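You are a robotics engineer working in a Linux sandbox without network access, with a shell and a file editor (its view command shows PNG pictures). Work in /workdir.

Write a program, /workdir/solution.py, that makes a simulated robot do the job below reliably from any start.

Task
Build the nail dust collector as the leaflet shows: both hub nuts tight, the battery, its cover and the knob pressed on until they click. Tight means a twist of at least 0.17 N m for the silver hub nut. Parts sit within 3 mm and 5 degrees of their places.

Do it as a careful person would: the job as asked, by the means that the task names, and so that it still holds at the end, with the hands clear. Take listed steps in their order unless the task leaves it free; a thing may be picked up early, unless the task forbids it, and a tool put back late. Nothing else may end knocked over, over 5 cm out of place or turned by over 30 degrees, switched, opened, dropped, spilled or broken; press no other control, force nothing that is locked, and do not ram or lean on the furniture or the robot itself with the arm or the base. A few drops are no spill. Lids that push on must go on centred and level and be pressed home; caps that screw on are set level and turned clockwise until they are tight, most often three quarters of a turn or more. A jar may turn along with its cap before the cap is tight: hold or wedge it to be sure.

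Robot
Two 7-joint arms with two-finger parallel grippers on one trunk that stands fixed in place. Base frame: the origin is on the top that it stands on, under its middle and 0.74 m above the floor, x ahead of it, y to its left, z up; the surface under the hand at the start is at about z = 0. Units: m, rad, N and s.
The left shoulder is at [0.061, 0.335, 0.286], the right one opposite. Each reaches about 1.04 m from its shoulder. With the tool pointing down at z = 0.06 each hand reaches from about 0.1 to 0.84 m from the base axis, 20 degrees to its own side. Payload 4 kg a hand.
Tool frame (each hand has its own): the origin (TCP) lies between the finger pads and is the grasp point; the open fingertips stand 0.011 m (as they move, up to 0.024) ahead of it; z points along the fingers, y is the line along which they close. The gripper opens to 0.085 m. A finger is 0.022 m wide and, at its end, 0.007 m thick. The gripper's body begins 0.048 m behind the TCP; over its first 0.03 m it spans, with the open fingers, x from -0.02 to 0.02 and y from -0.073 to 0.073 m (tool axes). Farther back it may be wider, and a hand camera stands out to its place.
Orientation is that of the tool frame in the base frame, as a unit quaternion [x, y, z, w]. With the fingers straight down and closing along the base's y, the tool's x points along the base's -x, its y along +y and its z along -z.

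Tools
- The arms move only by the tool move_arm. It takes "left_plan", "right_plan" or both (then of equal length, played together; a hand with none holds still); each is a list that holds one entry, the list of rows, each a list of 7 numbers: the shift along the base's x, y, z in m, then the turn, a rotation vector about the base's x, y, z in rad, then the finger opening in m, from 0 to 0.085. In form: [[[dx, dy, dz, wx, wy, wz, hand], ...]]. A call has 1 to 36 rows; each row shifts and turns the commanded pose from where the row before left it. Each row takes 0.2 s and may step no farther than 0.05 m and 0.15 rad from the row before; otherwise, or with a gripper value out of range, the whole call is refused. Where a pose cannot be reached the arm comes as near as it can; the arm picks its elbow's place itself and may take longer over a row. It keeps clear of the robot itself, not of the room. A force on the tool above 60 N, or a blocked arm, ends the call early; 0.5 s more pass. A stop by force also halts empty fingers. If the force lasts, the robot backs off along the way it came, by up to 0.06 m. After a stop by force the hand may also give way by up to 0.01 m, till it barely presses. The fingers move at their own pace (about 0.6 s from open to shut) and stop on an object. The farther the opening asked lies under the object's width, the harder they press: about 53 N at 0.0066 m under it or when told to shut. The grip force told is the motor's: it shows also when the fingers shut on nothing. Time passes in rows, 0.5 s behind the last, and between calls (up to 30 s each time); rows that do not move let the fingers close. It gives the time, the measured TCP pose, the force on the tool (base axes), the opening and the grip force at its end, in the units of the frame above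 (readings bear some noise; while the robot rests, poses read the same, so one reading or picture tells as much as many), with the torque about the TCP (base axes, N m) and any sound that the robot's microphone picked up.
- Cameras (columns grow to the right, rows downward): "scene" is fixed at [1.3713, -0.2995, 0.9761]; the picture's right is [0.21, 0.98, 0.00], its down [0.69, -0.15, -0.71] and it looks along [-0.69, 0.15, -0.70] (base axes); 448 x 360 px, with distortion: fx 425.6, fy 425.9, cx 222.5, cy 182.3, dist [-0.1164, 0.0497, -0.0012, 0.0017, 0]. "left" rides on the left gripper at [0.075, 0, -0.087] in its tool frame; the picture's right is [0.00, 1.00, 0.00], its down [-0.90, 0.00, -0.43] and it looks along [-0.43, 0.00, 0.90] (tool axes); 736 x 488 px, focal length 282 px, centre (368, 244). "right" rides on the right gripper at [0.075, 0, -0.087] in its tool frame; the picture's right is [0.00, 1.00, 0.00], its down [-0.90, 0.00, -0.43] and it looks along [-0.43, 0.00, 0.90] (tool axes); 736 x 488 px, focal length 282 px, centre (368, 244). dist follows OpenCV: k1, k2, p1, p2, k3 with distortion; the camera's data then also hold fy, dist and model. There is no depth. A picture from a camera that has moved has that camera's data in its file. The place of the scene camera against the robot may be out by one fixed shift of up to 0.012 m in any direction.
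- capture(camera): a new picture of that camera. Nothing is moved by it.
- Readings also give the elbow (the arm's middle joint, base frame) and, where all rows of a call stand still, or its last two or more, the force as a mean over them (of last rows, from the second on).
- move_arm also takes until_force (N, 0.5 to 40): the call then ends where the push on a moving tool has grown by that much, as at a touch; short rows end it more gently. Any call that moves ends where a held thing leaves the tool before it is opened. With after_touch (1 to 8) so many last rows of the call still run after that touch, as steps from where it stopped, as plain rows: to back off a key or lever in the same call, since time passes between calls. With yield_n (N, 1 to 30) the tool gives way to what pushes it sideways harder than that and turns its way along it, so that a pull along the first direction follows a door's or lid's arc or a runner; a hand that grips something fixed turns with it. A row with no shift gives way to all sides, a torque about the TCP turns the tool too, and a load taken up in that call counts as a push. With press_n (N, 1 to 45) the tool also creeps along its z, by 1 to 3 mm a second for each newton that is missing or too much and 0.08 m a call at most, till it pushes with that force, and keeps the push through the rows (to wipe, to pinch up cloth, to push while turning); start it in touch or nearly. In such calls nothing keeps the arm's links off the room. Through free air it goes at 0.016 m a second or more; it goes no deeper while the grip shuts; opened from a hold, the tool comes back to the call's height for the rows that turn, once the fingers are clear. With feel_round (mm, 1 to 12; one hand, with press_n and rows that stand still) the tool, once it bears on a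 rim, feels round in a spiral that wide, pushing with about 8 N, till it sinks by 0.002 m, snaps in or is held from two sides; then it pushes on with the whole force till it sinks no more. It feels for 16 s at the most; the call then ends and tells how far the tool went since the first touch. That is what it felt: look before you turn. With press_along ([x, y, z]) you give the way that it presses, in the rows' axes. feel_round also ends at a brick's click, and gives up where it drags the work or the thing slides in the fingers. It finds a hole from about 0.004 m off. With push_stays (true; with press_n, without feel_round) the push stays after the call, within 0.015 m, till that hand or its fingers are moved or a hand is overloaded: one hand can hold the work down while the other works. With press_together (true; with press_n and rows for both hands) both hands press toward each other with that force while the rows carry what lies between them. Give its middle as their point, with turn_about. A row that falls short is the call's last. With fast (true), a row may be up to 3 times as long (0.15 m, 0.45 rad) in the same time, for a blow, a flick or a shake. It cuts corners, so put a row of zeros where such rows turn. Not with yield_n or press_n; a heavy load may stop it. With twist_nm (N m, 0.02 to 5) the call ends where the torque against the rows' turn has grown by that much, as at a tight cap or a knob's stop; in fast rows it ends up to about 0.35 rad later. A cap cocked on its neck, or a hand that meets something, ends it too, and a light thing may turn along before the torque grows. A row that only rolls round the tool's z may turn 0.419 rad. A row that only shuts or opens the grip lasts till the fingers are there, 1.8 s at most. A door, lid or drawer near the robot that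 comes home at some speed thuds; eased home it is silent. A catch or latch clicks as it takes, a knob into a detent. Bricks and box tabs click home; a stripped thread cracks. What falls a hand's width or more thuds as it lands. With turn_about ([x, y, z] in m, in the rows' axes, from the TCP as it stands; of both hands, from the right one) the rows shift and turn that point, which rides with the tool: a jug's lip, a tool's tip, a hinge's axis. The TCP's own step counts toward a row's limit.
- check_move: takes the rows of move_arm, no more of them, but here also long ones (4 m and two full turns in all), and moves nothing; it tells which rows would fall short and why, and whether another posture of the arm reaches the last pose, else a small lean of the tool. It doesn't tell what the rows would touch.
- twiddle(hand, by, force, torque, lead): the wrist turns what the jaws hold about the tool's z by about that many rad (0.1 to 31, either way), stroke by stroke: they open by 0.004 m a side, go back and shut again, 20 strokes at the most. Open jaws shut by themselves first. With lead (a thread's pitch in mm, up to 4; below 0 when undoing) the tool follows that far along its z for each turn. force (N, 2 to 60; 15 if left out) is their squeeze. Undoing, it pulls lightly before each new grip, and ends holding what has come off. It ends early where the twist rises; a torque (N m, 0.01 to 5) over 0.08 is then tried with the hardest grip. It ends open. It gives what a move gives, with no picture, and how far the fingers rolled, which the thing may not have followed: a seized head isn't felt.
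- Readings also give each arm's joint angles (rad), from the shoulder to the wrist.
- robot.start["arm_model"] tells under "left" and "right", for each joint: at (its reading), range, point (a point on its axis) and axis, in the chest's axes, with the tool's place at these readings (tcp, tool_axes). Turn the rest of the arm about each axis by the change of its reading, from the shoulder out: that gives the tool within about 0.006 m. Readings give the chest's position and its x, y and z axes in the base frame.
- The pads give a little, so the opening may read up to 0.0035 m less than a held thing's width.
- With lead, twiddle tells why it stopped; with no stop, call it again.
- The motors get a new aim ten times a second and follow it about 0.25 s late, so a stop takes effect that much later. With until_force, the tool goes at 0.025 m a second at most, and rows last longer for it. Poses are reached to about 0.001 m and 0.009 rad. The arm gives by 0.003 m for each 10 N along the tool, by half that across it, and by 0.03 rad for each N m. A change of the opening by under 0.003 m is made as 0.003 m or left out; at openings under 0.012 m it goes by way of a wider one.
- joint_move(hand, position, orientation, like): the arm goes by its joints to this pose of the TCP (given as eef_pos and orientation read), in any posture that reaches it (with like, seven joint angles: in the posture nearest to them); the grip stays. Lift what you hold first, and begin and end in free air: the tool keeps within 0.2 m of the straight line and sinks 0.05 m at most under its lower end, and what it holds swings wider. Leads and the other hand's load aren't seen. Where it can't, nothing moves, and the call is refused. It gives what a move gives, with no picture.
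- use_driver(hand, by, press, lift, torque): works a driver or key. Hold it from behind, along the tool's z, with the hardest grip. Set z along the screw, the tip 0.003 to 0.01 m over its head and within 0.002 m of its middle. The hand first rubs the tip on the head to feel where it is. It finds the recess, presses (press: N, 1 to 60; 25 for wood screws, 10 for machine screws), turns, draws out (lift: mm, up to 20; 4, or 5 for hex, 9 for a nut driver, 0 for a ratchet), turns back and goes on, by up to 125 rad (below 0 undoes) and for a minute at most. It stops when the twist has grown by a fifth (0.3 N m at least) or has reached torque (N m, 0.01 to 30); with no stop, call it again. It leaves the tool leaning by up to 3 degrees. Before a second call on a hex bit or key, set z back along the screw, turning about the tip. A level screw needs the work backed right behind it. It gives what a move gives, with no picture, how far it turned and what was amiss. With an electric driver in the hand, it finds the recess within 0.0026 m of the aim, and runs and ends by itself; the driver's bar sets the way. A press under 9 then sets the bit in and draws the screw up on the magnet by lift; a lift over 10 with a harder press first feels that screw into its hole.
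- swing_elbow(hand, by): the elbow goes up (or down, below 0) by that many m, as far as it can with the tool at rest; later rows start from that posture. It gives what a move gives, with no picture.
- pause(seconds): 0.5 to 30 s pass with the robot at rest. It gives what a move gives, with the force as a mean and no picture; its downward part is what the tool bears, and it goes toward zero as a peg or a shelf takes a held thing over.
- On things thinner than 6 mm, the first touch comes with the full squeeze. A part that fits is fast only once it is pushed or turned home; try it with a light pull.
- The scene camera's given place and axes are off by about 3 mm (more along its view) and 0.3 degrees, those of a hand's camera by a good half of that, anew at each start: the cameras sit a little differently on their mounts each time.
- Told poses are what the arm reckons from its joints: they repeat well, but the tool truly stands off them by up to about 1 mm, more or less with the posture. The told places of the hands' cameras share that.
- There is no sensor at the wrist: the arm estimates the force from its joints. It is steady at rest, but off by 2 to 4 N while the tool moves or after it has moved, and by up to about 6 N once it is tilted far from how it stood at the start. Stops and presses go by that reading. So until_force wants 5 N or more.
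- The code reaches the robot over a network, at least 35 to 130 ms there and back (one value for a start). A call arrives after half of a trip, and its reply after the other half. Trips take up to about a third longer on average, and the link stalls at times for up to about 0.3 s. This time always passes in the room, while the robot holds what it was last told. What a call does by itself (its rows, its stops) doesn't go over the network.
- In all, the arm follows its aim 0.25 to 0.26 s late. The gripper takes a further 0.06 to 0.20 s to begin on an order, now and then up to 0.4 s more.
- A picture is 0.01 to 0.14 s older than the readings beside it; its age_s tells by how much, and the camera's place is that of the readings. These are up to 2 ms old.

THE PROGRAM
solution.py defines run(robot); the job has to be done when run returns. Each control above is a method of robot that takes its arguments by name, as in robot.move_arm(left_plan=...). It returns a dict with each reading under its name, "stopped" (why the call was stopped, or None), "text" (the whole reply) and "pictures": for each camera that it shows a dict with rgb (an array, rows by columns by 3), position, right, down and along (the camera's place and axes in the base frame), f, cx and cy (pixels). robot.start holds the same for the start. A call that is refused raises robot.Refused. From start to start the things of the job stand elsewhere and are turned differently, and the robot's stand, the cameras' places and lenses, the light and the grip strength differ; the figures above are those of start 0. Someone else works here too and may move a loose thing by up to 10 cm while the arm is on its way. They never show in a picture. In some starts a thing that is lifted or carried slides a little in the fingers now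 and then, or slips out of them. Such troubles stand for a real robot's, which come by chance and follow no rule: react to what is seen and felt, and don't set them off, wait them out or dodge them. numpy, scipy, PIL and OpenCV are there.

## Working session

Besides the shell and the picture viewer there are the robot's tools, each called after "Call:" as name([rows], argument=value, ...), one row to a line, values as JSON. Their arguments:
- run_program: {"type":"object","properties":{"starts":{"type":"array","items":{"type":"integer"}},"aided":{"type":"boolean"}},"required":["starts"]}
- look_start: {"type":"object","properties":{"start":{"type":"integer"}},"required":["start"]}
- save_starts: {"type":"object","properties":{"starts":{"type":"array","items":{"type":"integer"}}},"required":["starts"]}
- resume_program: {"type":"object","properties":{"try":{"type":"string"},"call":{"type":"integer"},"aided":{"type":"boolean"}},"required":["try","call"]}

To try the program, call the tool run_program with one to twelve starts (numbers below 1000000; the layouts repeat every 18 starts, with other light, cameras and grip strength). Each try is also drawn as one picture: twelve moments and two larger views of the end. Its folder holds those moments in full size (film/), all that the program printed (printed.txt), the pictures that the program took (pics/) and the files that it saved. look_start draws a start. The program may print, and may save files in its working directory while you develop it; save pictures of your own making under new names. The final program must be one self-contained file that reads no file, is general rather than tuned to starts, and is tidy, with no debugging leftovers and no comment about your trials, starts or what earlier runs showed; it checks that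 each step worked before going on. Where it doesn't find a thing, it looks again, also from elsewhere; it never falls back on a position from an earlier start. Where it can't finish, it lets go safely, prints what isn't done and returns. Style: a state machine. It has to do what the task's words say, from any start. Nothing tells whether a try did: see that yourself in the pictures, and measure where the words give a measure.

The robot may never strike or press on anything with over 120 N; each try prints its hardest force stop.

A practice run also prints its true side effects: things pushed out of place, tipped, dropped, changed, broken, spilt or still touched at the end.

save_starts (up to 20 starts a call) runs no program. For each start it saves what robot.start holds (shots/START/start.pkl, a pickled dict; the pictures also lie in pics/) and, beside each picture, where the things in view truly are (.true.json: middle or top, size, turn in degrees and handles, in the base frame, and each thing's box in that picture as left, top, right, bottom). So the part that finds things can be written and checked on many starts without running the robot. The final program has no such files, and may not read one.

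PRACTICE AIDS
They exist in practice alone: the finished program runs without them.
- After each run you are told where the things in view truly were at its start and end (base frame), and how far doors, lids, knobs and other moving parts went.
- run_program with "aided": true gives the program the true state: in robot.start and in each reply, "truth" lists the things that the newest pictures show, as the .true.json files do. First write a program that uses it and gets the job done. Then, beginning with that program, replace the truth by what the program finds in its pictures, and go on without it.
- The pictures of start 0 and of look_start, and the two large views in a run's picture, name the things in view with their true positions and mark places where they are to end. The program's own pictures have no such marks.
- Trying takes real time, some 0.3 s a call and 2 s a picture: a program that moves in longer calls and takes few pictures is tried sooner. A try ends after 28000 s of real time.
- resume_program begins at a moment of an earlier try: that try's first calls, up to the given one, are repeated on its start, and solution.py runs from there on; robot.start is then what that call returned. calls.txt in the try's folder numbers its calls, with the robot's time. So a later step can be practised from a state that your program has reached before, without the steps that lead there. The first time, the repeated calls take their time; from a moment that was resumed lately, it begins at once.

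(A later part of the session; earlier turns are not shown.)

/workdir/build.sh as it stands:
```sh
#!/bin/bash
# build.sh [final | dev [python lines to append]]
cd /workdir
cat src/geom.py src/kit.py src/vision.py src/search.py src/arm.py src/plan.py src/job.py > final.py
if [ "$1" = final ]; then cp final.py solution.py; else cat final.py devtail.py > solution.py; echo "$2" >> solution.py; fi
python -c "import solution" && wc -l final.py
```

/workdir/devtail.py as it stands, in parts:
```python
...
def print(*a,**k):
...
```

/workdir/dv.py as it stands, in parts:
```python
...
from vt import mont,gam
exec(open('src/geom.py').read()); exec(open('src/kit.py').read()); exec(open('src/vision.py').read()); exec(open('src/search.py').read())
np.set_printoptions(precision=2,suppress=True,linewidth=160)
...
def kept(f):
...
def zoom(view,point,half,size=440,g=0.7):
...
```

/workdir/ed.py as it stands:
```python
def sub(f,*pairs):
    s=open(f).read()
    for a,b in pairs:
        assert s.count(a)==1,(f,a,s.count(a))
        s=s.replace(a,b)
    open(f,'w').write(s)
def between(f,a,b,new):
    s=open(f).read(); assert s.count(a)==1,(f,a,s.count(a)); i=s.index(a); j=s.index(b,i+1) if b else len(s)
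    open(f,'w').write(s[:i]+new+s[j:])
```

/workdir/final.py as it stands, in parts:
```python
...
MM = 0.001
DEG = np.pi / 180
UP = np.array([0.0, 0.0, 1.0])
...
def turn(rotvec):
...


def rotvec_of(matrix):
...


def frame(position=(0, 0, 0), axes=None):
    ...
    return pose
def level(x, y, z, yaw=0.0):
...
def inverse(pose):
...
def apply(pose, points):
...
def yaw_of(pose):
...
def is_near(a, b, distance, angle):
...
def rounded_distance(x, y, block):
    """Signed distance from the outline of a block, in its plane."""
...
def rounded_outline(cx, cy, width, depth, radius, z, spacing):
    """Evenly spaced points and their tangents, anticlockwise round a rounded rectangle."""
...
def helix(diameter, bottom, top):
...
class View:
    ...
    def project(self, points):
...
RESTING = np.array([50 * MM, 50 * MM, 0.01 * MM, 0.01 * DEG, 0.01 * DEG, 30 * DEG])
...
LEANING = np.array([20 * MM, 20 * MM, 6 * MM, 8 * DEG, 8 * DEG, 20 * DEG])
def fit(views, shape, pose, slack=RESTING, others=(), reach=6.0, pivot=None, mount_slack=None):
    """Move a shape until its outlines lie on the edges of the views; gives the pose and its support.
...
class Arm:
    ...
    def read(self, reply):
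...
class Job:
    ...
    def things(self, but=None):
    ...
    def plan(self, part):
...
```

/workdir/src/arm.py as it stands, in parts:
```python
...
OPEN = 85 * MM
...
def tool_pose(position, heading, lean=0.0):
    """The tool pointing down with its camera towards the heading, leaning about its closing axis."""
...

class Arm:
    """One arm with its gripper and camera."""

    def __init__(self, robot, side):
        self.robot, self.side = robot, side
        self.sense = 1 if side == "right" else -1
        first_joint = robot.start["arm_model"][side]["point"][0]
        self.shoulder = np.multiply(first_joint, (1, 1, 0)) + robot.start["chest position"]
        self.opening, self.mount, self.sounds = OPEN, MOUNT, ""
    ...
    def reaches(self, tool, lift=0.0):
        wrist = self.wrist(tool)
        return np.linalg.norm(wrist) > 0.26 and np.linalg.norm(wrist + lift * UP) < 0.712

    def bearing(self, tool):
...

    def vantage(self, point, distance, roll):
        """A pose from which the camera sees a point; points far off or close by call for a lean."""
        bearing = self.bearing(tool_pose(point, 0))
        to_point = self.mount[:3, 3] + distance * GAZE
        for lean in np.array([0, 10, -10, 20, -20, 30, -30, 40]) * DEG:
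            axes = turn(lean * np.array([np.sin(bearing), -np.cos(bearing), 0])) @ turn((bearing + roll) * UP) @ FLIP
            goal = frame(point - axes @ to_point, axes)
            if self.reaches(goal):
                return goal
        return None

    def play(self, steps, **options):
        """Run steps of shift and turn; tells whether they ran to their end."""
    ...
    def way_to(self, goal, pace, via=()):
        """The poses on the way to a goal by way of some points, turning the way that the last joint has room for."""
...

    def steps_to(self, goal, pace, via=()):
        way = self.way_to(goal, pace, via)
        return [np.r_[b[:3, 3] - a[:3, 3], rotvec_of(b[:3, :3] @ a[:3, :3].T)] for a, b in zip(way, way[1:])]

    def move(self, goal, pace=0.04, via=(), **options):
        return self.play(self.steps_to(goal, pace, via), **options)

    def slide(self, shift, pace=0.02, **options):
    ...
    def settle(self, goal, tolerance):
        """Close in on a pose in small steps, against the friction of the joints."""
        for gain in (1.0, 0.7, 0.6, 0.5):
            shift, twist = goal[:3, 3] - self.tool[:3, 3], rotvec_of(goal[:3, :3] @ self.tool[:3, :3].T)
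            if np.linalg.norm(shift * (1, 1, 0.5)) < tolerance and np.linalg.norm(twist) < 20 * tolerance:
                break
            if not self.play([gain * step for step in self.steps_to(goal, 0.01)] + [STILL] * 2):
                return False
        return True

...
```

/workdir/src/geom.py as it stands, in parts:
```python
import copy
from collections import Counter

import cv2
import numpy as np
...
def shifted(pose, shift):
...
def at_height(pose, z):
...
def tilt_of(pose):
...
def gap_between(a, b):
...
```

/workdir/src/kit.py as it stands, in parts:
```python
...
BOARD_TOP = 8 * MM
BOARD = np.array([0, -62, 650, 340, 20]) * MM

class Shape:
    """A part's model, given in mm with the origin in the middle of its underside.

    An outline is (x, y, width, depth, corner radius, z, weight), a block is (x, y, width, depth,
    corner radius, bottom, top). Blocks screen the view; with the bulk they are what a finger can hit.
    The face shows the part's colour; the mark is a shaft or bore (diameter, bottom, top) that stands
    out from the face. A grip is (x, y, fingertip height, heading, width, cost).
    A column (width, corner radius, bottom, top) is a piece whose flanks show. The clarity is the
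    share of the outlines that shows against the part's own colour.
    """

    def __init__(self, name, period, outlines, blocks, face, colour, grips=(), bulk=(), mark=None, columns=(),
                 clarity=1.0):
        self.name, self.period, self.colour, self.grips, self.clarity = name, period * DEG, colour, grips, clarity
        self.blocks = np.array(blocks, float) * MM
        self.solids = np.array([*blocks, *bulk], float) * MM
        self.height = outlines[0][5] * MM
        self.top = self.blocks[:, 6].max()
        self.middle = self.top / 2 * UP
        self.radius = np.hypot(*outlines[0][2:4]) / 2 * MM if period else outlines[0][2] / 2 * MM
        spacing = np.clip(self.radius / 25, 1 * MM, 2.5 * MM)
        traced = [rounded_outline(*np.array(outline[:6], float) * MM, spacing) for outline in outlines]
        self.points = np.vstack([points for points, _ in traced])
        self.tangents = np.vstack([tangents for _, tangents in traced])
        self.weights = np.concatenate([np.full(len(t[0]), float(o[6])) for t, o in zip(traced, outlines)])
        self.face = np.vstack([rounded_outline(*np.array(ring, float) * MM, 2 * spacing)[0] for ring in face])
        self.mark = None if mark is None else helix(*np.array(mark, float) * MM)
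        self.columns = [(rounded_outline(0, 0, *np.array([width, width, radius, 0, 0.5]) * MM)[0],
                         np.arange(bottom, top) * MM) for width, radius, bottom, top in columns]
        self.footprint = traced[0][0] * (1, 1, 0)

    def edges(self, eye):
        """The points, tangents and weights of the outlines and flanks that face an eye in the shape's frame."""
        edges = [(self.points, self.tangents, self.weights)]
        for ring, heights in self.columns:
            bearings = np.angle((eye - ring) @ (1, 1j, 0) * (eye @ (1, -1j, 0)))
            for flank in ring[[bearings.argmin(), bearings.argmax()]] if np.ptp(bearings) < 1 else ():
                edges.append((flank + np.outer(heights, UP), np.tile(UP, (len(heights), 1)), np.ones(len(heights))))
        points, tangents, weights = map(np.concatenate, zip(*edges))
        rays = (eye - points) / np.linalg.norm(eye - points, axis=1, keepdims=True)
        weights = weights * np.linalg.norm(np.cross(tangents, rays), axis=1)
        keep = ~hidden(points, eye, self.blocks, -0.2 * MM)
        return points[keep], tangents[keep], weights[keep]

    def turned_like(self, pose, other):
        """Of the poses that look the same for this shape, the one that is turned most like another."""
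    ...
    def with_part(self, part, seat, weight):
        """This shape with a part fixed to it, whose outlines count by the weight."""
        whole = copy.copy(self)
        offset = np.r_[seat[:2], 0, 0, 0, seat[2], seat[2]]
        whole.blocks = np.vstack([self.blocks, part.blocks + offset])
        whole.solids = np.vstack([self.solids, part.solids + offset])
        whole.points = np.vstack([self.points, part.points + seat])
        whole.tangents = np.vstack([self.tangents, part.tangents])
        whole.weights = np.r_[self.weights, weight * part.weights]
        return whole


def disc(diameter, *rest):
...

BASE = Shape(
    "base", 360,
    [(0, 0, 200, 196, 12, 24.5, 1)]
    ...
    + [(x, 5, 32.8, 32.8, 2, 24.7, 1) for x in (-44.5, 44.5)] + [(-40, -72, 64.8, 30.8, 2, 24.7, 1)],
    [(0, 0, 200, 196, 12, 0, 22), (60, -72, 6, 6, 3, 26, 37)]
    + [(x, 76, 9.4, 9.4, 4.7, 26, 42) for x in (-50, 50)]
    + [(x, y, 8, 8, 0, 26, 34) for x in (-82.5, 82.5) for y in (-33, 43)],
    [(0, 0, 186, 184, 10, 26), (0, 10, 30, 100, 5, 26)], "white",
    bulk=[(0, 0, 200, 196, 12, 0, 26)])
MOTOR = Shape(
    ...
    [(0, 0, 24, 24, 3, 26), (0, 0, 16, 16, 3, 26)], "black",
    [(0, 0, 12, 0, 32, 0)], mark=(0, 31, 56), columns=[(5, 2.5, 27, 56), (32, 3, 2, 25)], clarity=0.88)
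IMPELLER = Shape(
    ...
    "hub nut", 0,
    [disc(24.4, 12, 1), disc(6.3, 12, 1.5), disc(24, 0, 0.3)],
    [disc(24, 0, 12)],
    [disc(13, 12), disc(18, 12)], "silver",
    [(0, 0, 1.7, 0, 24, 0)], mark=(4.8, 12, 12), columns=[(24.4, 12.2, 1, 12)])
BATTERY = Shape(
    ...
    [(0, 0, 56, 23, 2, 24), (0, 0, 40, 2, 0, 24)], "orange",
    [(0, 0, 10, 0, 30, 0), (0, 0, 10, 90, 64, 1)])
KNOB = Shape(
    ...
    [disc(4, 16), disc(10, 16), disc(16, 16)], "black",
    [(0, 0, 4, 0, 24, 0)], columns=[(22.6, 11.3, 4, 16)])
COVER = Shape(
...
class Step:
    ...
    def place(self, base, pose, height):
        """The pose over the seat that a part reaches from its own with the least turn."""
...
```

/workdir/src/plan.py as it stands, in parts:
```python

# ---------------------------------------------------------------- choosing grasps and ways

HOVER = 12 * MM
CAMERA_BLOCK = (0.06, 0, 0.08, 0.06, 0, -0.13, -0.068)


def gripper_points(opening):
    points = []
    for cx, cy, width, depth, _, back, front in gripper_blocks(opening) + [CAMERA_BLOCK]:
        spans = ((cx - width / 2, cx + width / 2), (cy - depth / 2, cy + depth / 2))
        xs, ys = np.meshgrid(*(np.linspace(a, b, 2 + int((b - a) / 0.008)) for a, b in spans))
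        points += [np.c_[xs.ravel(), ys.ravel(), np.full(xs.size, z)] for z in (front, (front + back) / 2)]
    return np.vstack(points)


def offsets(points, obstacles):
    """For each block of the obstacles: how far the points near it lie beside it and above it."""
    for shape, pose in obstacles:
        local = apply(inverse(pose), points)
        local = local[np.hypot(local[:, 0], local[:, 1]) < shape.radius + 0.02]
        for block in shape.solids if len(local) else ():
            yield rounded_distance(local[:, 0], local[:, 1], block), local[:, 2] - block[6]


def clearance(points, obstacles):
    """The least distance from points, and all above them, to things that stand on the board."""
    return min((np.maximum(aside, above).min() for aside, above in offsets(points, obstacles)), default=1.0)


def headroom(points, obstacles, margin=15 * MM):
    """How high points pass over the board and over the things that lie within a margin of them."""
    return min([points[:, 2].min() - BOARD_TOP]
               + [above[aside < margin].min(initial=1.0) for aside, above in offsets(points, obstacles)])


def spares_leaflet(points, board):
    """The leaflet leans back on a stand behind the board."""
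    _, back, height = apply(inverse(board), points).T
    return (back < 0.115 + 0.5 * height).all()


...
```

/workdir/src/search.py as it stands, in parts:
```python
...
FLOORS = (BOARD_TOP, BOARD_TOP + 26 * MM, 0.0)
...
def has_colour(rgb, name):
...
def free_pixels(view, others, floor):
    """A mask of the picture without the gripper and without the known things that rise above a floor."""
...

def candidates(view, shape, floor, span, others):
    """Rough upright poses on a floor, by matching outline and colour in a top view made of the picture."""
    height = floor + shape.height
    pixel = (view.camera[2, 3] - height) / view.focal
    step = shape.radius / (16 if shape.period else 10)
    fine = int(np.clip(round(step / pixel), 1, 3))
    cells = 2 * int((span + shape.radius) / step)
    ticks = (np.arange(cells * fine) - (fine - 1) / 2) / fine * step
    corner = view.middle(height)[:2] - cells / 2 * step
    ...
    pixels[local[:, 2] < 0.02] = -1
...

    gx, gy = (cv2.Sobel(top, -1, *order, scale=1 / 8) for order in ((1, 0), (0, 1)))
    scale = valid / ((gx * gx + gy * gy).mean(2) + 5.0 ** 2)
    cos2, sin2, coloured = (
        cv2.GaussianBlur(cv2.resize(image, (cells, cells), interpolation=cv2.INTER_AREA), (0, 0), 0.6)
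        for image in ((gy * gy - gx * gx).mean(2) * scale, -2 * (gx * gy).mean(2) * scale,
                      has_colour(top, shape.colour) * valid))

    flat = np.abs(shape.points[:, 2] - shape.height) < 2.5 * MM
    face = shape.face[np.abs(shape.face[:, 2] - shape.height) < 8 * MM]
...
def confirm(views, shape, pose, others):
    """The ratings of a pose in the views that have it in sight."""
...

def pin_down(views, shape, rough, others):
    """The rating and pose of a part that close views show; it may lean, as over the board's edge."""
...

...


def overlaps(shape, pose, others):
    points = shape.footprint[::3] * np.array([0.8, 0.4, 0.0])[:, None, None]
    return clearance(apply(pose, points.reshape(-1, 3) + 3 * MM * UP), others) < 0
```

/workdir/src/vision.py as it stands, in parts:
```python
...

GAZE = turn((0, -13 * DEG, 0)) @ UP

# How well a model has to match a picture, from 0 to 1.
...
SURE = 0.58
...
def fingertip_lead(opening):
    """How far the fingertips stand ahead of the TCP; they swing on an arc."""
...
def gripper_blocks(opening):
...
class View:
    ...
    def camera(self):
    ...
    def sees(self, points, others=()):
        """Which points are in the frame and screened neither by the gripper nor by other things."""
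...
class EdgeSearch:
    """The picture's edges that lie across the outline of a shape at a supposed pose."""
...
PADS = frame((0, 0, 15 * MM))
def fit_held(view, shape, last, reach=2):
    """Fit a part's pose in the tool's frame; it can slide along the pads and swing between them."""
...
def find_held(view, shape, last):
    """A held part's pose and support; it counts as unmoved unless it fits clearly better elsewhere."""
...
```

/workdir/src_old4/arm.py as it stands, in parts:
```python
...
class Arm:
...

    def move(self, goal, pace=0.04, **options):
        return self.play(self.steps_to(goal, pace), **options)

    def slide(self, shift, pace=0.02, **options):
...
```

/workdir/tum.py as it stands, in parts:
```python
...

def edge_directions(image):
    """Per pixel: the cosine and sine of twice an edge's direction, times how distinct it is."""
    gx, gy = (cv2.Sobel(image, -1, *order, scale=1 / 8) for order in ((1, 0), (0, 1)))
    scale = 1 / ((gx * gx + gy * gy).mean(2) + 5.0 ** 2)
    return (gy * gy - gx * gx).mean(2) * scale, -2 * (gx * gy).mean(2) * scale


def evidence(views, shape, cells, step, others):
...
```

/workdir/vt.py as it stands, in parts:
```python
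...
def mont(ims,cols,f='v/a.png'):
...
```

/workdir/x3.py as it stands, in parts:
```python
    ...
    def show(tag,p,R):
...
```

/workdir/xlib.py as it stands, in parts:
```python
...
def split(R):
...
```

```bash
cd /workdir && python - <<'E'
from ed import *
between('src/vision.py','def find_held(',None,'''def find_held(view, shape, last):
    """A held part's pose and support; it counts as unmoved unless it fits clearly better elsewhere."""
    def shown(held):
        return EdgeSearch(view, shape, view.tool @ held, (), 1).weights.sum() + 1

    def merit(entry):
        held, support = entry
        swing = np.linalg.norm(rotvec_of((held @ inverse(last))[:3, :3]))
        return (support - 0.4) * min(shown(held) / shown(last), 1) - 0.005 * swing / DEG

    best = fit_held(view, shape, last)
    for swings in ((-8, -4, 0, 4, 8), (-30, -24, -18, -13, 13, 18, 24, 30)):
        slips = [PADS @ frame((x * MM, 0, z * MM), turn((0, swing * DEG, 0))) @ inverse(PADS) @ last
                 for x in (-2.5, 0, 2.5) for z in (0, 2.5, 5, 7.5, 10) for swing in swings]
        tries = sorted((fit_held(view, shape, slip, 3.9) for slip in slips), key=merit)
        moved = max((fit_held(view, shape, held) for held, _ in tries[-5:]), key=merit)
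        best = moved if merit(moved) > merit(best) + 0.04 else best
        if best[1] > SURE:
            break
    return best
''')
E
awk '/^== 5 pick/{f=1} f' runs/019_start60/dev.txt | cut -c1-190 | head -24
cat > t18.py <<'E'
exec(open('dv.py').read())
ims=[]
for run,p,first in (('019_start60',(0.602,0.182,0.032),0),('016_start29',(0.558,-0.089,0.033),173),('016_start30',(0.574,-0.096,0.032),215)):
    V=[]
    for f in sorted(glob.glob(f'runs/{run}/v*.pkl')):
        v,d=kept(f)
        if d['state']=='survey' and d['done']>=4 and int(f[-8:-4])>first and v.sees(np.array([p]))[0]: V.append((np.linalg.norm(v.camera[:3,3]-p),f,v))
    V.sort(key=lambda e:e[0]); print([(round(a,2),f[-8:-4]) for a,f,_ in V[:4]])
    ims+=[zoom(v,p,.05*282/a,300) for a,_,v in V[:4]]
mont(ims,4)
E
python t18.py
```

```text
[(np.float64(0.21), '0284'), (np.float64(0.21), '0293'), (np.float64(0.21), '0477'), (np.float64(0.21), '0405')]
[(np.float64(0.21), '0215'), (np.float64(0.21), '0492'), (np.float64(0.21), '0540'), (np.float64(0.21), '0564')]
[(np.float64(0.21), '0242'), (np.float64(0.21), '0475'), (np.float64(0.21), '0457'), (np.float64(0.21), '0263')]
```

View /workdir/v/a.png

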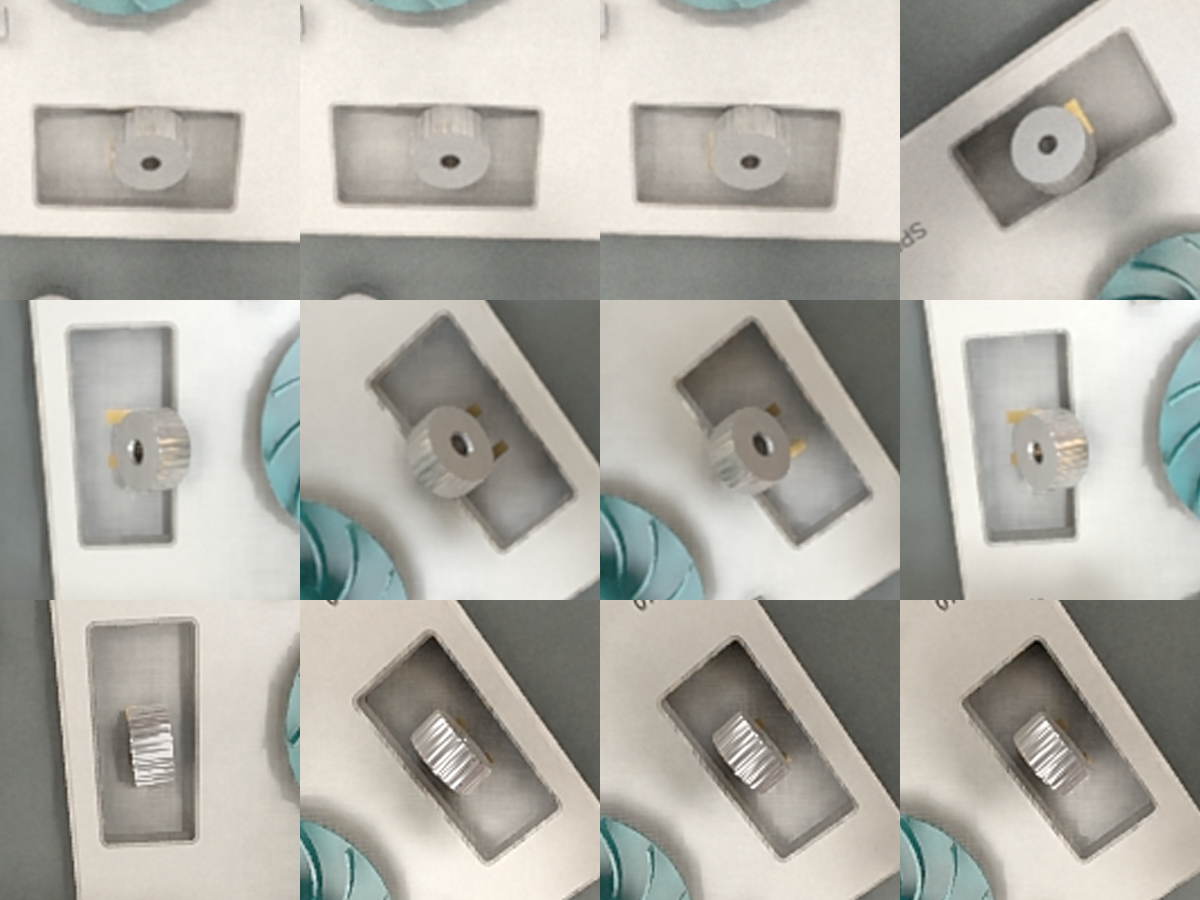

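```bash
cd /workdir && cat slips.py; python slips.py 014; python slips.py 015; python slips.py 018; python slips.py 019; cat rep.sh
```

```text
exec(open('dv.py').read())
import sys
for run in sorted(g for a in sys.argv[1:] for g in glob.glob(f'runs/{a}_start*')):
    S=[pickle.load(open(g,'rb')) for g in sorted(glob.glob(run+'/s[0-9]*.pkl'))]
    for i,s in enumerate(S):
        if s['state']=='recover':
            tool=s['arms'][s['arm']]['tool']; p=tool@s['held']; nxt=[t for t in S[i:] if t['state']=='carry']
            print(run[5:],s['part'][0],'left at',(p[:3,3]-s['part'][1][:3,3])/MM,'landed',nxt and P(inverse(s['part'][1])@nxt[0]['part'][1]))
014_start12 impeller left at [ 2.8  -4.43 80.2 ] landed [ 0.06  0.34 -0.   -1.91  0.  ]
014_start12 filter left at [105.84 -75.72 112.5 ] landed [-80.76 -13.26   0.     0.14   0.  ]
014_start15 hub nut left at [ 0.21  0.41 79.8 ] landed [ 4.63 -2.28 -0.    1.38  0.  ]
014_start5 impeller left at [-0.33  0.47 80.  ] landed [ 0.33 -0.66 -0.    5.9   0.  ]
014_start5 filter left at [-0.04  1.05 60.1 ] landed [-0.06 -0.43  0.    0.24  0.  ]
014_start7 motor left at [  9.65 -71.46  49.  ] landed [-15.44 -16.55   0.    -0.22   0.  ]
015_start18 battery left at [-10.83 -63.2   39.  ] landed [-24.61  37.36  26.    -0.23   0.  ]
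015_start19 motor left at [-192.11   92.1    49.39] landed [63.11  6.42 -0.   52.08  0.  ]
015_start20 filter left at [111.01  17.96 112.2 ] landed [62.2   9.84  0.    0.13  0.  ]
015_start9 hub nut left at [-67.35  -8.47  80.5 ] landed [-32.36  -4.02  -0.     0.     0.  ]
015_start9 battery cover left at [-0.15 -1.05 47.8 ] landed [ 0.14 -0.13 -0.    0.42  0.  ]
015_start9 wrist rest left at [-93.09  21.23 126.5 ] landed []
018_start46 battery left at [-0.46  0.02 38.2 ] landed [-2.33  5.21  0.    1.19  0.  ]
018_start46 filter left at [ 0.33 -0.38 55.5 ] landed [-0.18 -0.08  0.    0.6   0.  ]
018_start48 wrist rest left at [-0.65  0.02 54.5 ] landed [ 0.8  -0.25 -0.    1.05  0.  ]
019_start54 battery cover left at [ 1.42 -9.67 46.9 ] landed [ 0.45  1.2  -0.   -0.05  0.  ]
019_start60 hub nut left at [  14.2  -116.74   80.5 ] landed [43.72 -4.28  0.    0.    0.  ]
#!/bin/bash
# rep.sh NNN : unusual things in the tries of a run
for d in runs/$1_start*; do echo "## $d $(tail -1 $d/printed.txt)"
grep -E "^== " $d/dev.txt | awk '{k=$2; a[k]=a[k]" "$3} END{for(i=0;i<15;i++) {s=a[i]; t=s; sub(/^ find_base take_position calibrate survey/,"",t); if (t !~ /^ approach pick carry align( align)? insert inspect( press| screw screw screw screw)? tick_off$/ && t!=" withdraw" && t!="") print "  ",i,s}}'
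awk '/^== /{st=$2" "$3" "$5} /!/ && !/stops so far|rolled|torque asked|heard: snap$/{print "   ["st"]",$0} /held/ && /slid/{g=$0; gsub(/[\[\]]/," ",g); split(g,f," "); m=0; for(i=4;i<=9;i++){x=f[i]<0?-f[i]:f[i]; if(x>m)m=x}; if(m>1.2||f[2]<0.6) print "   ["st"]",$0} /fit /{g=$0; sub(/^ *fit [a-z ]+/,"",g); gsub(/[\[\]]/," ",g); split(g,f," "); if(f[1]<0.55||f[2]^2+f[3]^2>6.2) print "   ["st"]",$0}' $d/dev.txt | sed 's/  */ /g' | cut -c1-150
done
```

```bash
cd /workdir && cp -r src src_old7 && python - <<'E'
from ed import *
# ---- kit
between('src/kit.py','class Shape:','    def edges(self, eye):','''class Shape:
    """A part's model, given in mm with the origin in the middle of its underside.

    An outline is (x, y, width, depth, corner radius, z, weight), a block is (x, y, width, depth,
    corner radius, bottom, top). Blocks screen the view; with the bulk they are what a finger can hit.
    The face shows the part's colour; the mark is a shaft or bore (diameter, bottom, top) that stands
    out from the face. A grip is (x, y, fingertip height, heading, width, cost).
    A column (width, corner radius, bottom, top) is a piece whose flanks show. The clarity is the
    share of the outlines that shows against the part's own colour. A compact part may come to rest
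    on any side, and the fingers can take it from any side.
    """

    def __init__(self, name, period, outlines, blocks, face, colour, grips=(), bulk=(), mark=None, columns=(),
                 clarity=1.0, compact=False):
        self.name, self.period, self.colour, self.grips = name, period * DEG, colour, grips
        self.clarity, self.compact = clarity, compact
        self.blocks = np.array(blocks, float) * MM
        self.solids = np.array([*blocks, *bulk], float) * MM
        self.height = outlines[0][5] * MM
        self.top = self.blocks[:, 6].max()
        self.middle = self.top / 2 * UP
        self.radius = np.hypot(*outlines[0][2:4]) / 2 * MM if period else outlines[0][2] / 2 * MM
        spacing = np.clip(self.radius / 25, 1 * MM, 2.5 * MM)
        traced = [rounded_outline(*np.array(outline[:6], float) * MM, spacing) for outline in outlines]
        self.points = np.vstack([points for points, _ in traced])
        self.tangents = np.vstack([tangents for _, tangents in traced])
        self.weights = np.concatenate([np.full(len(t[0]), float(o[6])) for t, o in zip(traced, outlines)])
        self.face = np.vstack([rounded_outline(*np.array(ring, float) * MM, 2 * spacing)[0] for ring in face])
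        self.mark = None if mark is None else helix(*np.array(mark, float) * MM)
        self.columns = [(rounded_outline(0, 0, *np.array([width, width, radius, 0, 0.5]) * MM)[0],
                         np.arange(bottom, top) * MM) for width, radius, bottom, top in columns]
        self.footprint = traced[0][0][::3] * (1, 1, 0)
        self.hull = np.vstack([self.footprint] + [rounded_outline(*block[:5], block[6], 3 * spacing)[0]
                                                  for block in self.blocks])

''')
sub('src/kit.py',
("""        whole.points = np.vstack([self.points, part.points + seat])
""","""        whole.hull = np.vstack([self.hull, part.hull + seat])
        whole.points = np.vstack([self.points, part.points + seat])
"""),
("""BASE = Shape(
""","""ROUND_THE_POCKET = [(0, 20.7, 200, 154.6), (0, -92.7, 200, 10.6), (-86.2, -72, 27.6, 31), (46.2, -72, 107.6, 31)]
BASE = Shape(
"""),
("""    [(0, 0, 200, 196, 12, 0, 22), (60, -72, 6, 6, 3, 26, 37)]
""","""    [(0, 0, 200, 196, 12, 0, 12), (60, -72, 6, 6, 3, 26, 37)] + [(*wall, 0, 12, 22) for wall in ROUND_THE_POCKET]
"""),
("bulk=[(0, 0, 200, 196, 12, 0, 26)])","bulk=[(*wall, 0, 12, 26) for wall in ROUND_THE_POCKET])"),
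("(32, 3, 2, 25)], clarity=0.88)","(32, 3, 2, 25)], clarity=0.88, compact=True)"),
("disc(6.3, 12, 1.5), disc(24, 0, 0.3)]","disc(6.3, 12, 1.5), disc(24, 0, 0.3), disc(6.3, 0, 1.5)]"),
("""    [(0, 0, 1.7, 0, 24, 0)], mark=(4.8, 12, 12), columns=[(24.4, 12.2, 1, 12)])""",
 """    [(0, 0, 1.7, 0, 24, 0), (0, 0, 7.5, 0, 24, 9)], mark=(4.8, 12, 12), columns=[(24.4, 12.2, 1, 12)], compact=True)"""),
("(0, 0, 10, 90, 64, 1)])","(0, 0, 10, 90, 64, 1)], compact=True)"),
("columns=[(22.6, 11.3, 4, 16)])","columns=[(22.6, 11.3, 4, 16)], compact=True)"),
)
# ---- search
sub('src/search.py',
("""def candidates(view,""",'''def edge_directions(image):
    """Per pixel: the cosine and sine of twice an edge's direction, times how distinct the edge is."""
    gx, gy = (cv2.Sobel(image, -1, *order, scale=1 / 8) for order in ((1, 0), (0, 1)))
    return np.array([(gy * gy - gx * gx).mean(2), -2 * (gx * gy).mean(2)]) / ((gx * gx + gy * gy).mean(2) + 5.0 ** 2)


def candidates(view,'''),
("""
    gx, gy = (cv2.Sobel(top, -1, *order, scale=1 / 8) for order in ((1, 0), (0, 1)))
    scale = valid / ((gx * gx + gy * gy).mean(2) + 5.0 ** 2)
    cos2, sin2, coloured = (
        cv2.GaussianBlur(cv2.resize(image, (cells, cells), interpolation=cv2.INTER_AREA), (0, 0), 0.6)
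        for image in ((gy * gy - gx * gx).mean(2) * scale, -2 * (gx * gy).mean(2) * scale,
                      has_colour(top, shape.colour) * valid))
""","""    cos2, sin2, coloured = (
        cv2.GaussianBlur(cv2.resize(image * valid, (cells, cells), interpolation=cv2.INTER_AREA), (0, 0), 0.6)
        for image in (*edge_directions(top), has_colour(top, shape.colour)))
"""),
("shape.footprint[::3] * np.array","shape.footprint * np.array"),
)
between('src/search.py','def pin_down(','def overlaps(','''def best_of(views, shape, poses, others):
    """The rating and pose that the views agree on best."""
    ratings = [confirm(views, shape, pose, others) for pose in poses]
    return max(((sum(r) / max(len(r), 2), pose) for r, pose in zip(ratings, poses)), key=lambda entry: entry[0])


def pin_down(views, shape, rough, others):
    """The rating and pose of a part that close views show; it may lean, as over the board's edge."""
    def best(starts, slack):
        return best_of(views, shape, [fit(views, shape, start, slack, others, reach=10)[0] for start in starts], others)

    middle, lean = frame(shape.height * UP), min(5 * MM / shape.radius, 15 * DEG)
    tilts = [frame(axes=turn((lean * np.cos(way), lean * np.sin(way), 0))) for way in np.arange(6) * np.pi / 3]
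    leaning = best([rough @ middle @ tilt @ inverse(middle) for tilt in [frame()] + tilts], LEANING)
    upright = best([level(*apply(start, shape.middle)[:2], floor, yaw_of(start))
                    for start in (rough, leaning[1]) for floor in FLOORS], RESTING)
    return leaning if leaning[0] > upright[0] + 0.06 else upright


''')
open('src/tumble.py','w').write('''

# ---------------------------------------------------------------- finding things that have tumbled

def tilts_up_to(limit, spacing):
    """Rotation vectors that lean the vertical in evenly spaced directions."""
    count = int(2 * np.pi * (1 - np.cos(limit)) / spacing ** 2) + 1
    tilts, ways = np.arccos(np.linspace(1, np.cos(limit), count)), np.arange(count) * np.pi * (3 - np.sqrt(5))
    return tilts[:, None] * np.c_[np.cos(ways), np.sin(ways), np.zeros(count)]


EDGE_WAYS = turn(tilts_up_to(85 * DEG, 28 * DEG)) @ UP


def evidence(views, colour, cells, step):
    """For cells in space: how far the views agree on an edge along each of EDGE_WAYS, and last on a colour."""
    total, count = np.zeros((len(EDGE_WAYS) + 1, len(cells)), np.float32), np.zeros(len(cells), np.float32)
    for view in views:
        pixels, local = view.project(cells)
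        free = np.pad(free_pixels(view, (), 0)[1:-1, 1:-1], 1)
        u, v = np.clip(np.rint(pixels), 0, np.array(free.shape[::-1]) - 1).astype(int).T
        seen = np.flatnonzero(free[v, u] * (local[:, 2] > 0.02))
        u, v, rays = u[seen], v[seen], (local[seen, :2] / local[seen, 2:]).astype(np.float32)
        cos2, sin2 = edge_directions(view.image)
        cell = np.ones((max(1, round(1.3 * step * view.focal / view.camera[2, 3])),) * 2, np.uint8)
        maps = np.float32([cv2.dilate(cos2 * np.cos(a) + sin2 * np.sin(a), cell) for a in np.arange(12) * np.pi / 6])
        maps -= 0.5 * maps.mean(0)
        for layer, way in zip(total, np.float32(EDGE_WAYS @ view.camera[:3, :3])):
            du, dv = (way[:2] - way[2] * rays).T
            layer[seen] += maps[np.rint(np.arctan2(dv, du) * 12 / np.pi).astype(int) % 12, v, u]
        total[-1, seen] += has_colour(view.image, colour)[v, u]
        count[seen] += 1
    return total / np.maximum(count, 2)


def distances(points, others):
    """How far each point is from the table and from the things on it."""
    nearest = points[:, 2]
    for shape, pose in others:
        x, y, z = apply(inverse(pose), points).T
        for block in shape.solids:
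            nearest = np.minimum(nearest, np.maximum(rounded_distance(x, y, block), z - block[6]))
    return nearest


def tumbled_candidates(views, shape, point, span, others):
    """Scored rough poses of a shape near a point: for each way that it may lie, the best place in space."""
    step, size = np.clip(shape.radius / 7, 2 * MM, 6 * MM), np.hypot(shape.radius, shape.top / 2)
    corner, pad = np.r_[point[:2] - span, 0], int(size / step) + 1
    inner = (np.array([2 * span, 2 * span, 0.14]) / step).astype(int)
    volume = evidence(views, shape.colour, corner + step * (np.indices(inner + 2 * pad).reshape(3, -1).T - pad), step)
    volume = np.rint(100 * volume).astype(np.int16).reshape(-1, *(inner + 2 * pad))
    room = distances(corner + step * np.indices(inner).reshape(3, -1).T, others).reshape(inner)
    supported = (room > 0.2 * min(shape.radius, shape.top)) & (room < size + BOARD_TOP)

    def mean(layers, points):
        total = np.zeros(inner, np.int16)
        for layer, (i, j, k) in zip(layers, np.rint(points / step).astype(int) + pad):
            total += volume[layer, i:i + inner[0], j:j + inner[1], k:k + inner[2]]
        return total / np.float32(100 * len(points))

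    for tilt in tilts_up_to((100 if shape.compact else 45) * DEG, 2 * step / size):
        for yaw in np.arange(0, max(shape.period, 1e-3), 2 * step / size):
            axes = turn(tilt) @ turn(yaw * UP)
            points, tangents, weights = shape.edges(shape.middle + 0.25 * axes[2])
            picks = np.searchsorted(np.cumsum(weights), np.linspace(0.01, 0.99, 50) * weights.sum())
            points, tangents = (points[picks] - shape.middle) @ axes.T, tangents[picks] @ axes.T
            ways = np.abs(tangents @ EDGE_WAYS.T).argmax(1)
            crosswise, lengthwise = np.split(np.abs(tangents @ np.linalg.svd(tangents)[2][0]).argsort(), [18])
            score = np.minimum(mean(ways[crosswise], points[crosswise]), mean(ways[lengthwise], points[lengthwise]))
            face = (shape.face[::len(shape.face) // 8] - shape.middle) @ axes.T
            score *= supported * (1 + mean([-1] * len(face), face))
            cell = np.array(np.unravel_index(score.argmax(), inner))
            yield score.max(), frame(corner + step * cell, axes) @ frame(-shape.middle)


def fit_tumbled(views, shape, pose, others):
    return fit(views, shape, pose, LEANING, others, reach=8, pivot=frame(shape.middle))


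def detect_tumbled(views, shape, point, span, others):
    """The rating and pose of a part that lies in any way and at any height near a point."""
    starts = []
    for _, pose in sorted(tumbled_candidates(views, shape, point, span, others), key=lambda entry: -entry[0]):
        if len(starts) < 20 and not any(is_near(shape.turned_like(pose, s), s, 10 * MM, 0.4) for s in starts):
            starts.append(pose)
    return best_of(views, shape, [fit_tumbled(views, shape, start, others)[0] for start in starts], others)
''')
sub('build.sh',("src/search.py src/arm.py","src/search.py src/tumble.py src/arm.py"))
sub('dv.py',("exec(open('src/search.py').read())","exec(open('src/search.py').read()); exec(open('src/tumble.py').read())"))
E
grep -n "footprint" src/*.py | cut -c1-140
```

```text
src/job.py:160:        afloat = headroom(apply(pose, shape.footprint), self.things(), 5 * MM) > 6 * MM
src/kit.py:39:        self.footprint = traced[0][0][::3] * (1, 1, 0)
src/kit.py:40:        self.hull = np.vstack([self.footprint] + [rounded_outline(*block[:5], block[6], 3 * spacing)[0]
src/plan.py:56:    outline = apply(pose, shape.footprint[::3])
src/plan.py:77:    points = np.vstack([gripper_points(arm.width), apply(held, shape.footprint)])
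src/search.py:168:    points = shape.footprint * np.array([0.8, 0.4, 0.0])[:, None, None]
```

```bash
cd /workdir && python - <<'E'
from ed import *
sub('src/geom.py',("from collections import Counter\n","from collections import Counter\nfrom functools import lru_cache\n"))
sub('src/arm.py',
('''        wrist = self.wrist(tool)
        return np.linalg.norm(wrist) > 0.26 and np.linalg.norm(wrist + lift * UP) < 0.712
''','''        """The wrist has to be within reach, and can't bend far back towards the shoulder."""
        wrist = self.wrist(tool)
        outward = tool[:2, 2] @ wrist[:2] / np.linalg.norm(wrist[:2])
        return np.linalg.norm(wrist) > 0.26 and np.linalg.norm(wrist + lift * UP) < 0.712 and outward > -0.52
'''),
('''    def vantage(self, point, distance, roll):''','''    def vantage(self, point, distance, roll, gaze):'''),
("distance * GAZE","distance * gaze"),
('''    def steps_to(self, goal, pace, via=()):
        way = self.way_to(goal, pace, via)
        return [np.r_[b[:3, 3] - a[:3, 3], rotvec_of(b[:3, :3] @ a[:3, :3].T)] for a, b in zip(way, way[1:])]

    def move(self, goal, pace=0.04, via=(), **options):
        return self.play(self.steps_to(goal, pace, via), **options)
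''','''    def move(self, goal, pace=0.04, **options):
        return self.play(steps_along(self.way_to(goal, pace)), **options)
'''),
("self.steps_to(goal, 0.01)]","steps_along(self.way_to(goal, 0.01))]"),
('''class Arm:''','''def steps_along(way):
    return [np.r_[b[:3, 3] - a[:3, 3], rotvec_of(b[:3, :3] @ a[:3, :3].T)] for a, b in zip(way, way[1:])]


class Arm:'''),
)
sub('src/vision.py',("GAZE = turn((0, -13 * DEG, 0)) @ UP\n","""# Lines of sight in the tool's frame: one clear of the fingers, and one between them that shows things aslant.
GAZE, OBLIQUE = turn([(0, -13 * DEG, 0), (0, -27 * DEG, 0)]) @ UP
"""))
open('src/plan.py','w').write('''

# ---------------------------------------------------------------- choosing grasps and ways

HOVER = 12 * MM
CAMERA_BLOCK = (0.06, 0, 0.08, 0.06, 0, -0.13, -0.068)
WRIST_POINTS = np.vstack([helix(0.1, -z, -z) for z in np.arange(0.13, 0.34, 0.03)])


@lru_cache
def gripper_points(opening):
    points = []
    for cx, cy, width, depth, _, back, front in gripper_blocks(opening) + [CAMERA_BLOCK]:
        spans = ((cx - width / 2, cx + width / 2), (cy - depth / 2, cy + depth / 2))
        xs, ys = np.meshgrid(*(np.linspace(a, b, 2 + int((b - a) / 0.008)) for a, b in spans))
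        points += [np.c_[xs.ravel(), ys.ravel(), np.full(xs.size, z)] for z in (front, (front + back) / 2)]
    return np.vstack(points + [WRIST_POINTS])


def offsets(points, obstacles):
    """For each block of the obstacles: how far the points near it lie beside it and above it."""
    for shape, pose in obstacles:
        local = apply(inverse(pose), points)
        local = local[np.hypot(local[:, 0], local[:, 1]) < shape.radius + 0.02]
        for block in shape.solids if len(local) else ():
            yield rounded_distance(local[:, 0], local[:, 1], block), local[:, 2] - block[6]


def clearance(points, obstacles):
    """The least distance from points, and all above them, to things that stand on the board."""
    return min((np.maximum(aside, above).min() for aside, above in offsets(points, obstacles)), default=1.0)


def headroom(points, obstacles, margin=15 * MM):
    """How high points pass over the board and over the things that lie within a margin of them."""
    return min([points[:, 2].min() - BOARD_TOP]
               + [above[aside < margin].min(initial=1.0) for aside, above in offsets(points, obstacles)])


def spares_leaflet(points, board):
    """The leaflet leans back on a stand behind the board."""
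    _, back, height = apply(inverse(board), points).T
    return (back < 0.115 + 0.5 * height).all()


def has_tumbled(pose):
    return tilt_of(pose) > 20 * DEG


class Grasp:
    """The tool's pose on a part, with the width between the pads there.

    A makeshift grasp may lean steeply, and serves only to stand the part in a handier place.
    """

    def __init__(self, grip, spin, lean, makeshift):
        x, y, tip, heading, width, cost = grip
        axes = tool_pose((0, 0, 0), heading * DEG, lean)[:3, :3]
        self.width, self.makeshift, self.cost = width * MM, makeshift, cost + 20 * makeshift
        tips = np.array([x, y, tip + 11 * abs(np.sin(lean))]) * MM
        self.tool = level(0, 0, 0, spin) @ frame(tips - fingertip_lead(self.width) * axes[:, 2], axes)
        self.ajar = min(self.width + 12 * MM, OPEN)
        self.tipping = frame()


class SideGrasp(Grasp):
    """A makeshift grasp of a compact part from any side, set off sideways by some mm.

    The part is let go with a tilt from which it falls upright or, if it was upside down, onto its side.
    """

    def __init__(self, grip, spin, lean, sideways):
        super().__init__(grip, spin, 0, True)
        pivot = frame((0, 0, fingertip_lead(self.width) - 4.3 * MM))
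        self.tool = self.tool @ pivot @ frame(axes=turn((0, lean, 0))) @ frame((sideways * MM, 0, 0)) @ inverse(pivot)
        tilt = 0.4 * lean if abs(lean) < 90 * DEG else 105 * DEG * np.sign(lean)
        self.tipping = frame(axes=turn(-tilt * self.tool[:3, 1]))
        self.cost += abs(sideways) / 6 + abs(tilt) / (30 * DEG)


class Planner:
    """Chooses grasps, places and ways for one part among the other things."""

    def __init__(self, arm, shape, board, obstacles):
        self.arm, self.shape, self.board, self.obstacles = arm, shape, board, obstacles

    def underside(self, pose):
        return apply(pose, self.shape.hull)[:, 2].min()

    def strain(self, grasp, pose):
        """The cost of holding the part at a pose; infinite where the arm or the fingers have no room."""
        arm, tool = self.arm, pose @ grasp.tool
        roll, slant, skew = abs(arm.roll(tool)), np.pi - tilt_of(tool), abs(tool[2, 1])
        if roll > 2.2 or slant > 56 * DEG or skew > 0.35 or not arm.reaches(tool, lift=0.07):
            return np.inf
        if apply(tool, gripper_points(grasp.width))[:, 2].min() < self.underside(pose) + 2 * MM:
            return np.inf
        room = clearance(apply(tool, gripper_points(grasp.ajar)), self.obstacles)
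        if room < 1 * MM or not spares_leaflet(apply(tool, WRIST_POINTS), self.board):
            return np.inf
        folded = max(0, 0.29 - np.linalg.norm(arm.wrist(tool))) / 0.015
        cramped = max(0, 8 * MM - room) / (4 * MM)
        return 0.1 * roll ** 2 + slant / (16 * DEG) + 10 * skew + folded ** 2 + cramped ** 2

    def release(self, grasp, places):
        """The least strain with which the part can be let go at one of the places, and its pose then."""
        poses = [place @ grasp.tipping for place in places]
        poses = [shifted(pose, (pose[2, 3] - self.underside(pose)) * UP) for pose in poses]
        return min(((self.strain(grasp, pose), pose) for pose in poses), key=lambda entry: entry[0])

    def grasps(self, makeshift):
        spins = np.arange(0, 2 * np.pi - 1e-6, self.shape.period or 15 * DEG)
        grips = [(x, y, tip, heading + half, width, cost) for x, y, tip, heading, width, cost in self.shape.grips
                 for half in ((0, 180) if x or y else (0,))]
        if makeshift and self.shape.compact:
            return [SideGrasp(grip, spin, lean * DEG, sideways) for grip in grips for spin in spins
                    for lean in range(-152, 153, 8) for sideways in (-6, -3, 0, 3, 6)]
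        leans = range(-48, 49, 4) if makeshift else range(-24, 25, 4)
        return [Grasp(grip, spin, lean * DEG, makeshift) for grip in grips for spin in spins for lean in leans]

    def grasp(self, pose, places, makeshift):
        """The cost and the grasp that best suits both the part's pose and one of the places that it may go to."""
        best = np.inf, None
        rated = [(grasp.cost + self.strain(grasp, pose), grasp) for grasp in self.grasps(makeshift)]
        for cost, grasp in sorted(rated, key=lambda entry: entry[0]):
            if cost < best[0]:
                best = min(best, (cost + self.release(grasp, places)[0], grasp), key=lambda entry: entry[0])
        return best

    def elbow_room(self, pose):
        """How much free board there is round the part when it stands at a pose, up to 20 mm."""
        if overlaps(self.shape, pose, self.obstacles):
            return -1.0
        outline = apply(pose, self.shape.footprint)
        inside = -rounded_distance(*apply(inverse(self.board), outline).T[:2], BOARD).max()
        return min(inside, clearance(outline, self.obstacles), 20 * MM)

    def spots(self, spacing):
        return [self.board @ level(x, y, 0)
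                for x in np.arange(-0.3, 0.31, spacing) for y in np.arange(-0.19, 0.1, spacing)]

    def free_places(self):
        """Level poses, turned every way, at a few handy spots of the board that have room for the part."""
        def merit(pose):
            return self.elbow_room(pose) - 0.05 * abs(gap_between(pose, frame(self.arm.shoulder)) - 0.48)

        spots = []
        for spot in sorted(self.spots(0.02), key=merit, reverse=True):
            if len(spots) < 3 and all(gap_between(spot, other) > 0.07 for other in spots):
                spots.append(spot)
        places = [spot @ level(0, 0, 0, k * np.pi / 4) for spot in spots for k in range(8)]
        return [place for place in places if self.elbow_room(place) > 5 * MM]

    def lifted(self, way, held):
        """A level way raised just enough to clear things: it rises late, and doesn't dip between two of them."""
        points = np.vstack([gripper_points(self.arm.width), apply(held, self.shape.hull)])
        heights = np.array([16 * MM - headroom(apply(at_height(pose, 0), points), self.obstacles, 8 * MM)
                            for pose in way])
        heights[0] = max(heights[0], self.arm.tool[2, 3])
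        heights[-1] = way[-1][2, 3]
        heights = np.minimum(np.maximum.accumulate(heights), np.maximum.accumulate(heights[::-1])[::-1])
        apart = np.abs(np.arange(len(way)) - np.arange(len(way))[:, None])
        heights = (heights - 20 * MM * np.maximum(apart - 1, 0)).max(1)
        return [at_height(pose, height) for pose, height in zip(way, heights)]

    def risk(self, way, held):
        """A part is best carried a short way, low, over free board, and not over the battery's open pocket."""
        poses = [pose @ held for pose in way[1:]]
        room = [self.elbow_room(level(*pose[:2, 3], BOARD_TOP, yaw_of(pose))) for pose in poses]
        pit = rounded_distance(*apply(inverse(self.obstacles[0][1]), [pose[:3, 3] for pose in poses]).T[:2], POCKET)
        weights = np.interp(room, (0, 20 * MM), (4, 1)) + np.interp(pit, (5 * MM, 20 * MM), (8, 0))
        lengths = [gap_between(a, b) for a, b in zip(way, way[1:])]
        return (np.array([self.underside(pose) for pose in poses]) * weights) @ lengths

    def way(self, held, goal):
        """The tool's poses on the least risky way from where it is to above a goal."""
        arm, ways = self.arm, []
        height = arm.tool[2, 3]
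        detours = [[at_height(spot, height)[:3, 3]] for spot in self.spots(0.03)
                   if gap_between(arm.tool, spot) + gap_between(spot, goal) < 1.4 * gap_between(arm.tool, goal)]
        for via in [[]] + detours:
            way = self.lifted(arm.way_to(at_height(goal, height), 0.02, via)[:-1] + [goal], held)
            if not via or all(map(arm.reaches, way)):
                ways.append(way)
        return min(ways, key=lambda way: self.risk(way, held))
''')
sub('src/kit.py',("ROUND_THE_POCKET = [","POCKET = np.array([-40, -72, 65, 31, 0]) * MM\nROUND_THE_POCKET = ["))
E
```

```text
(no output)
```

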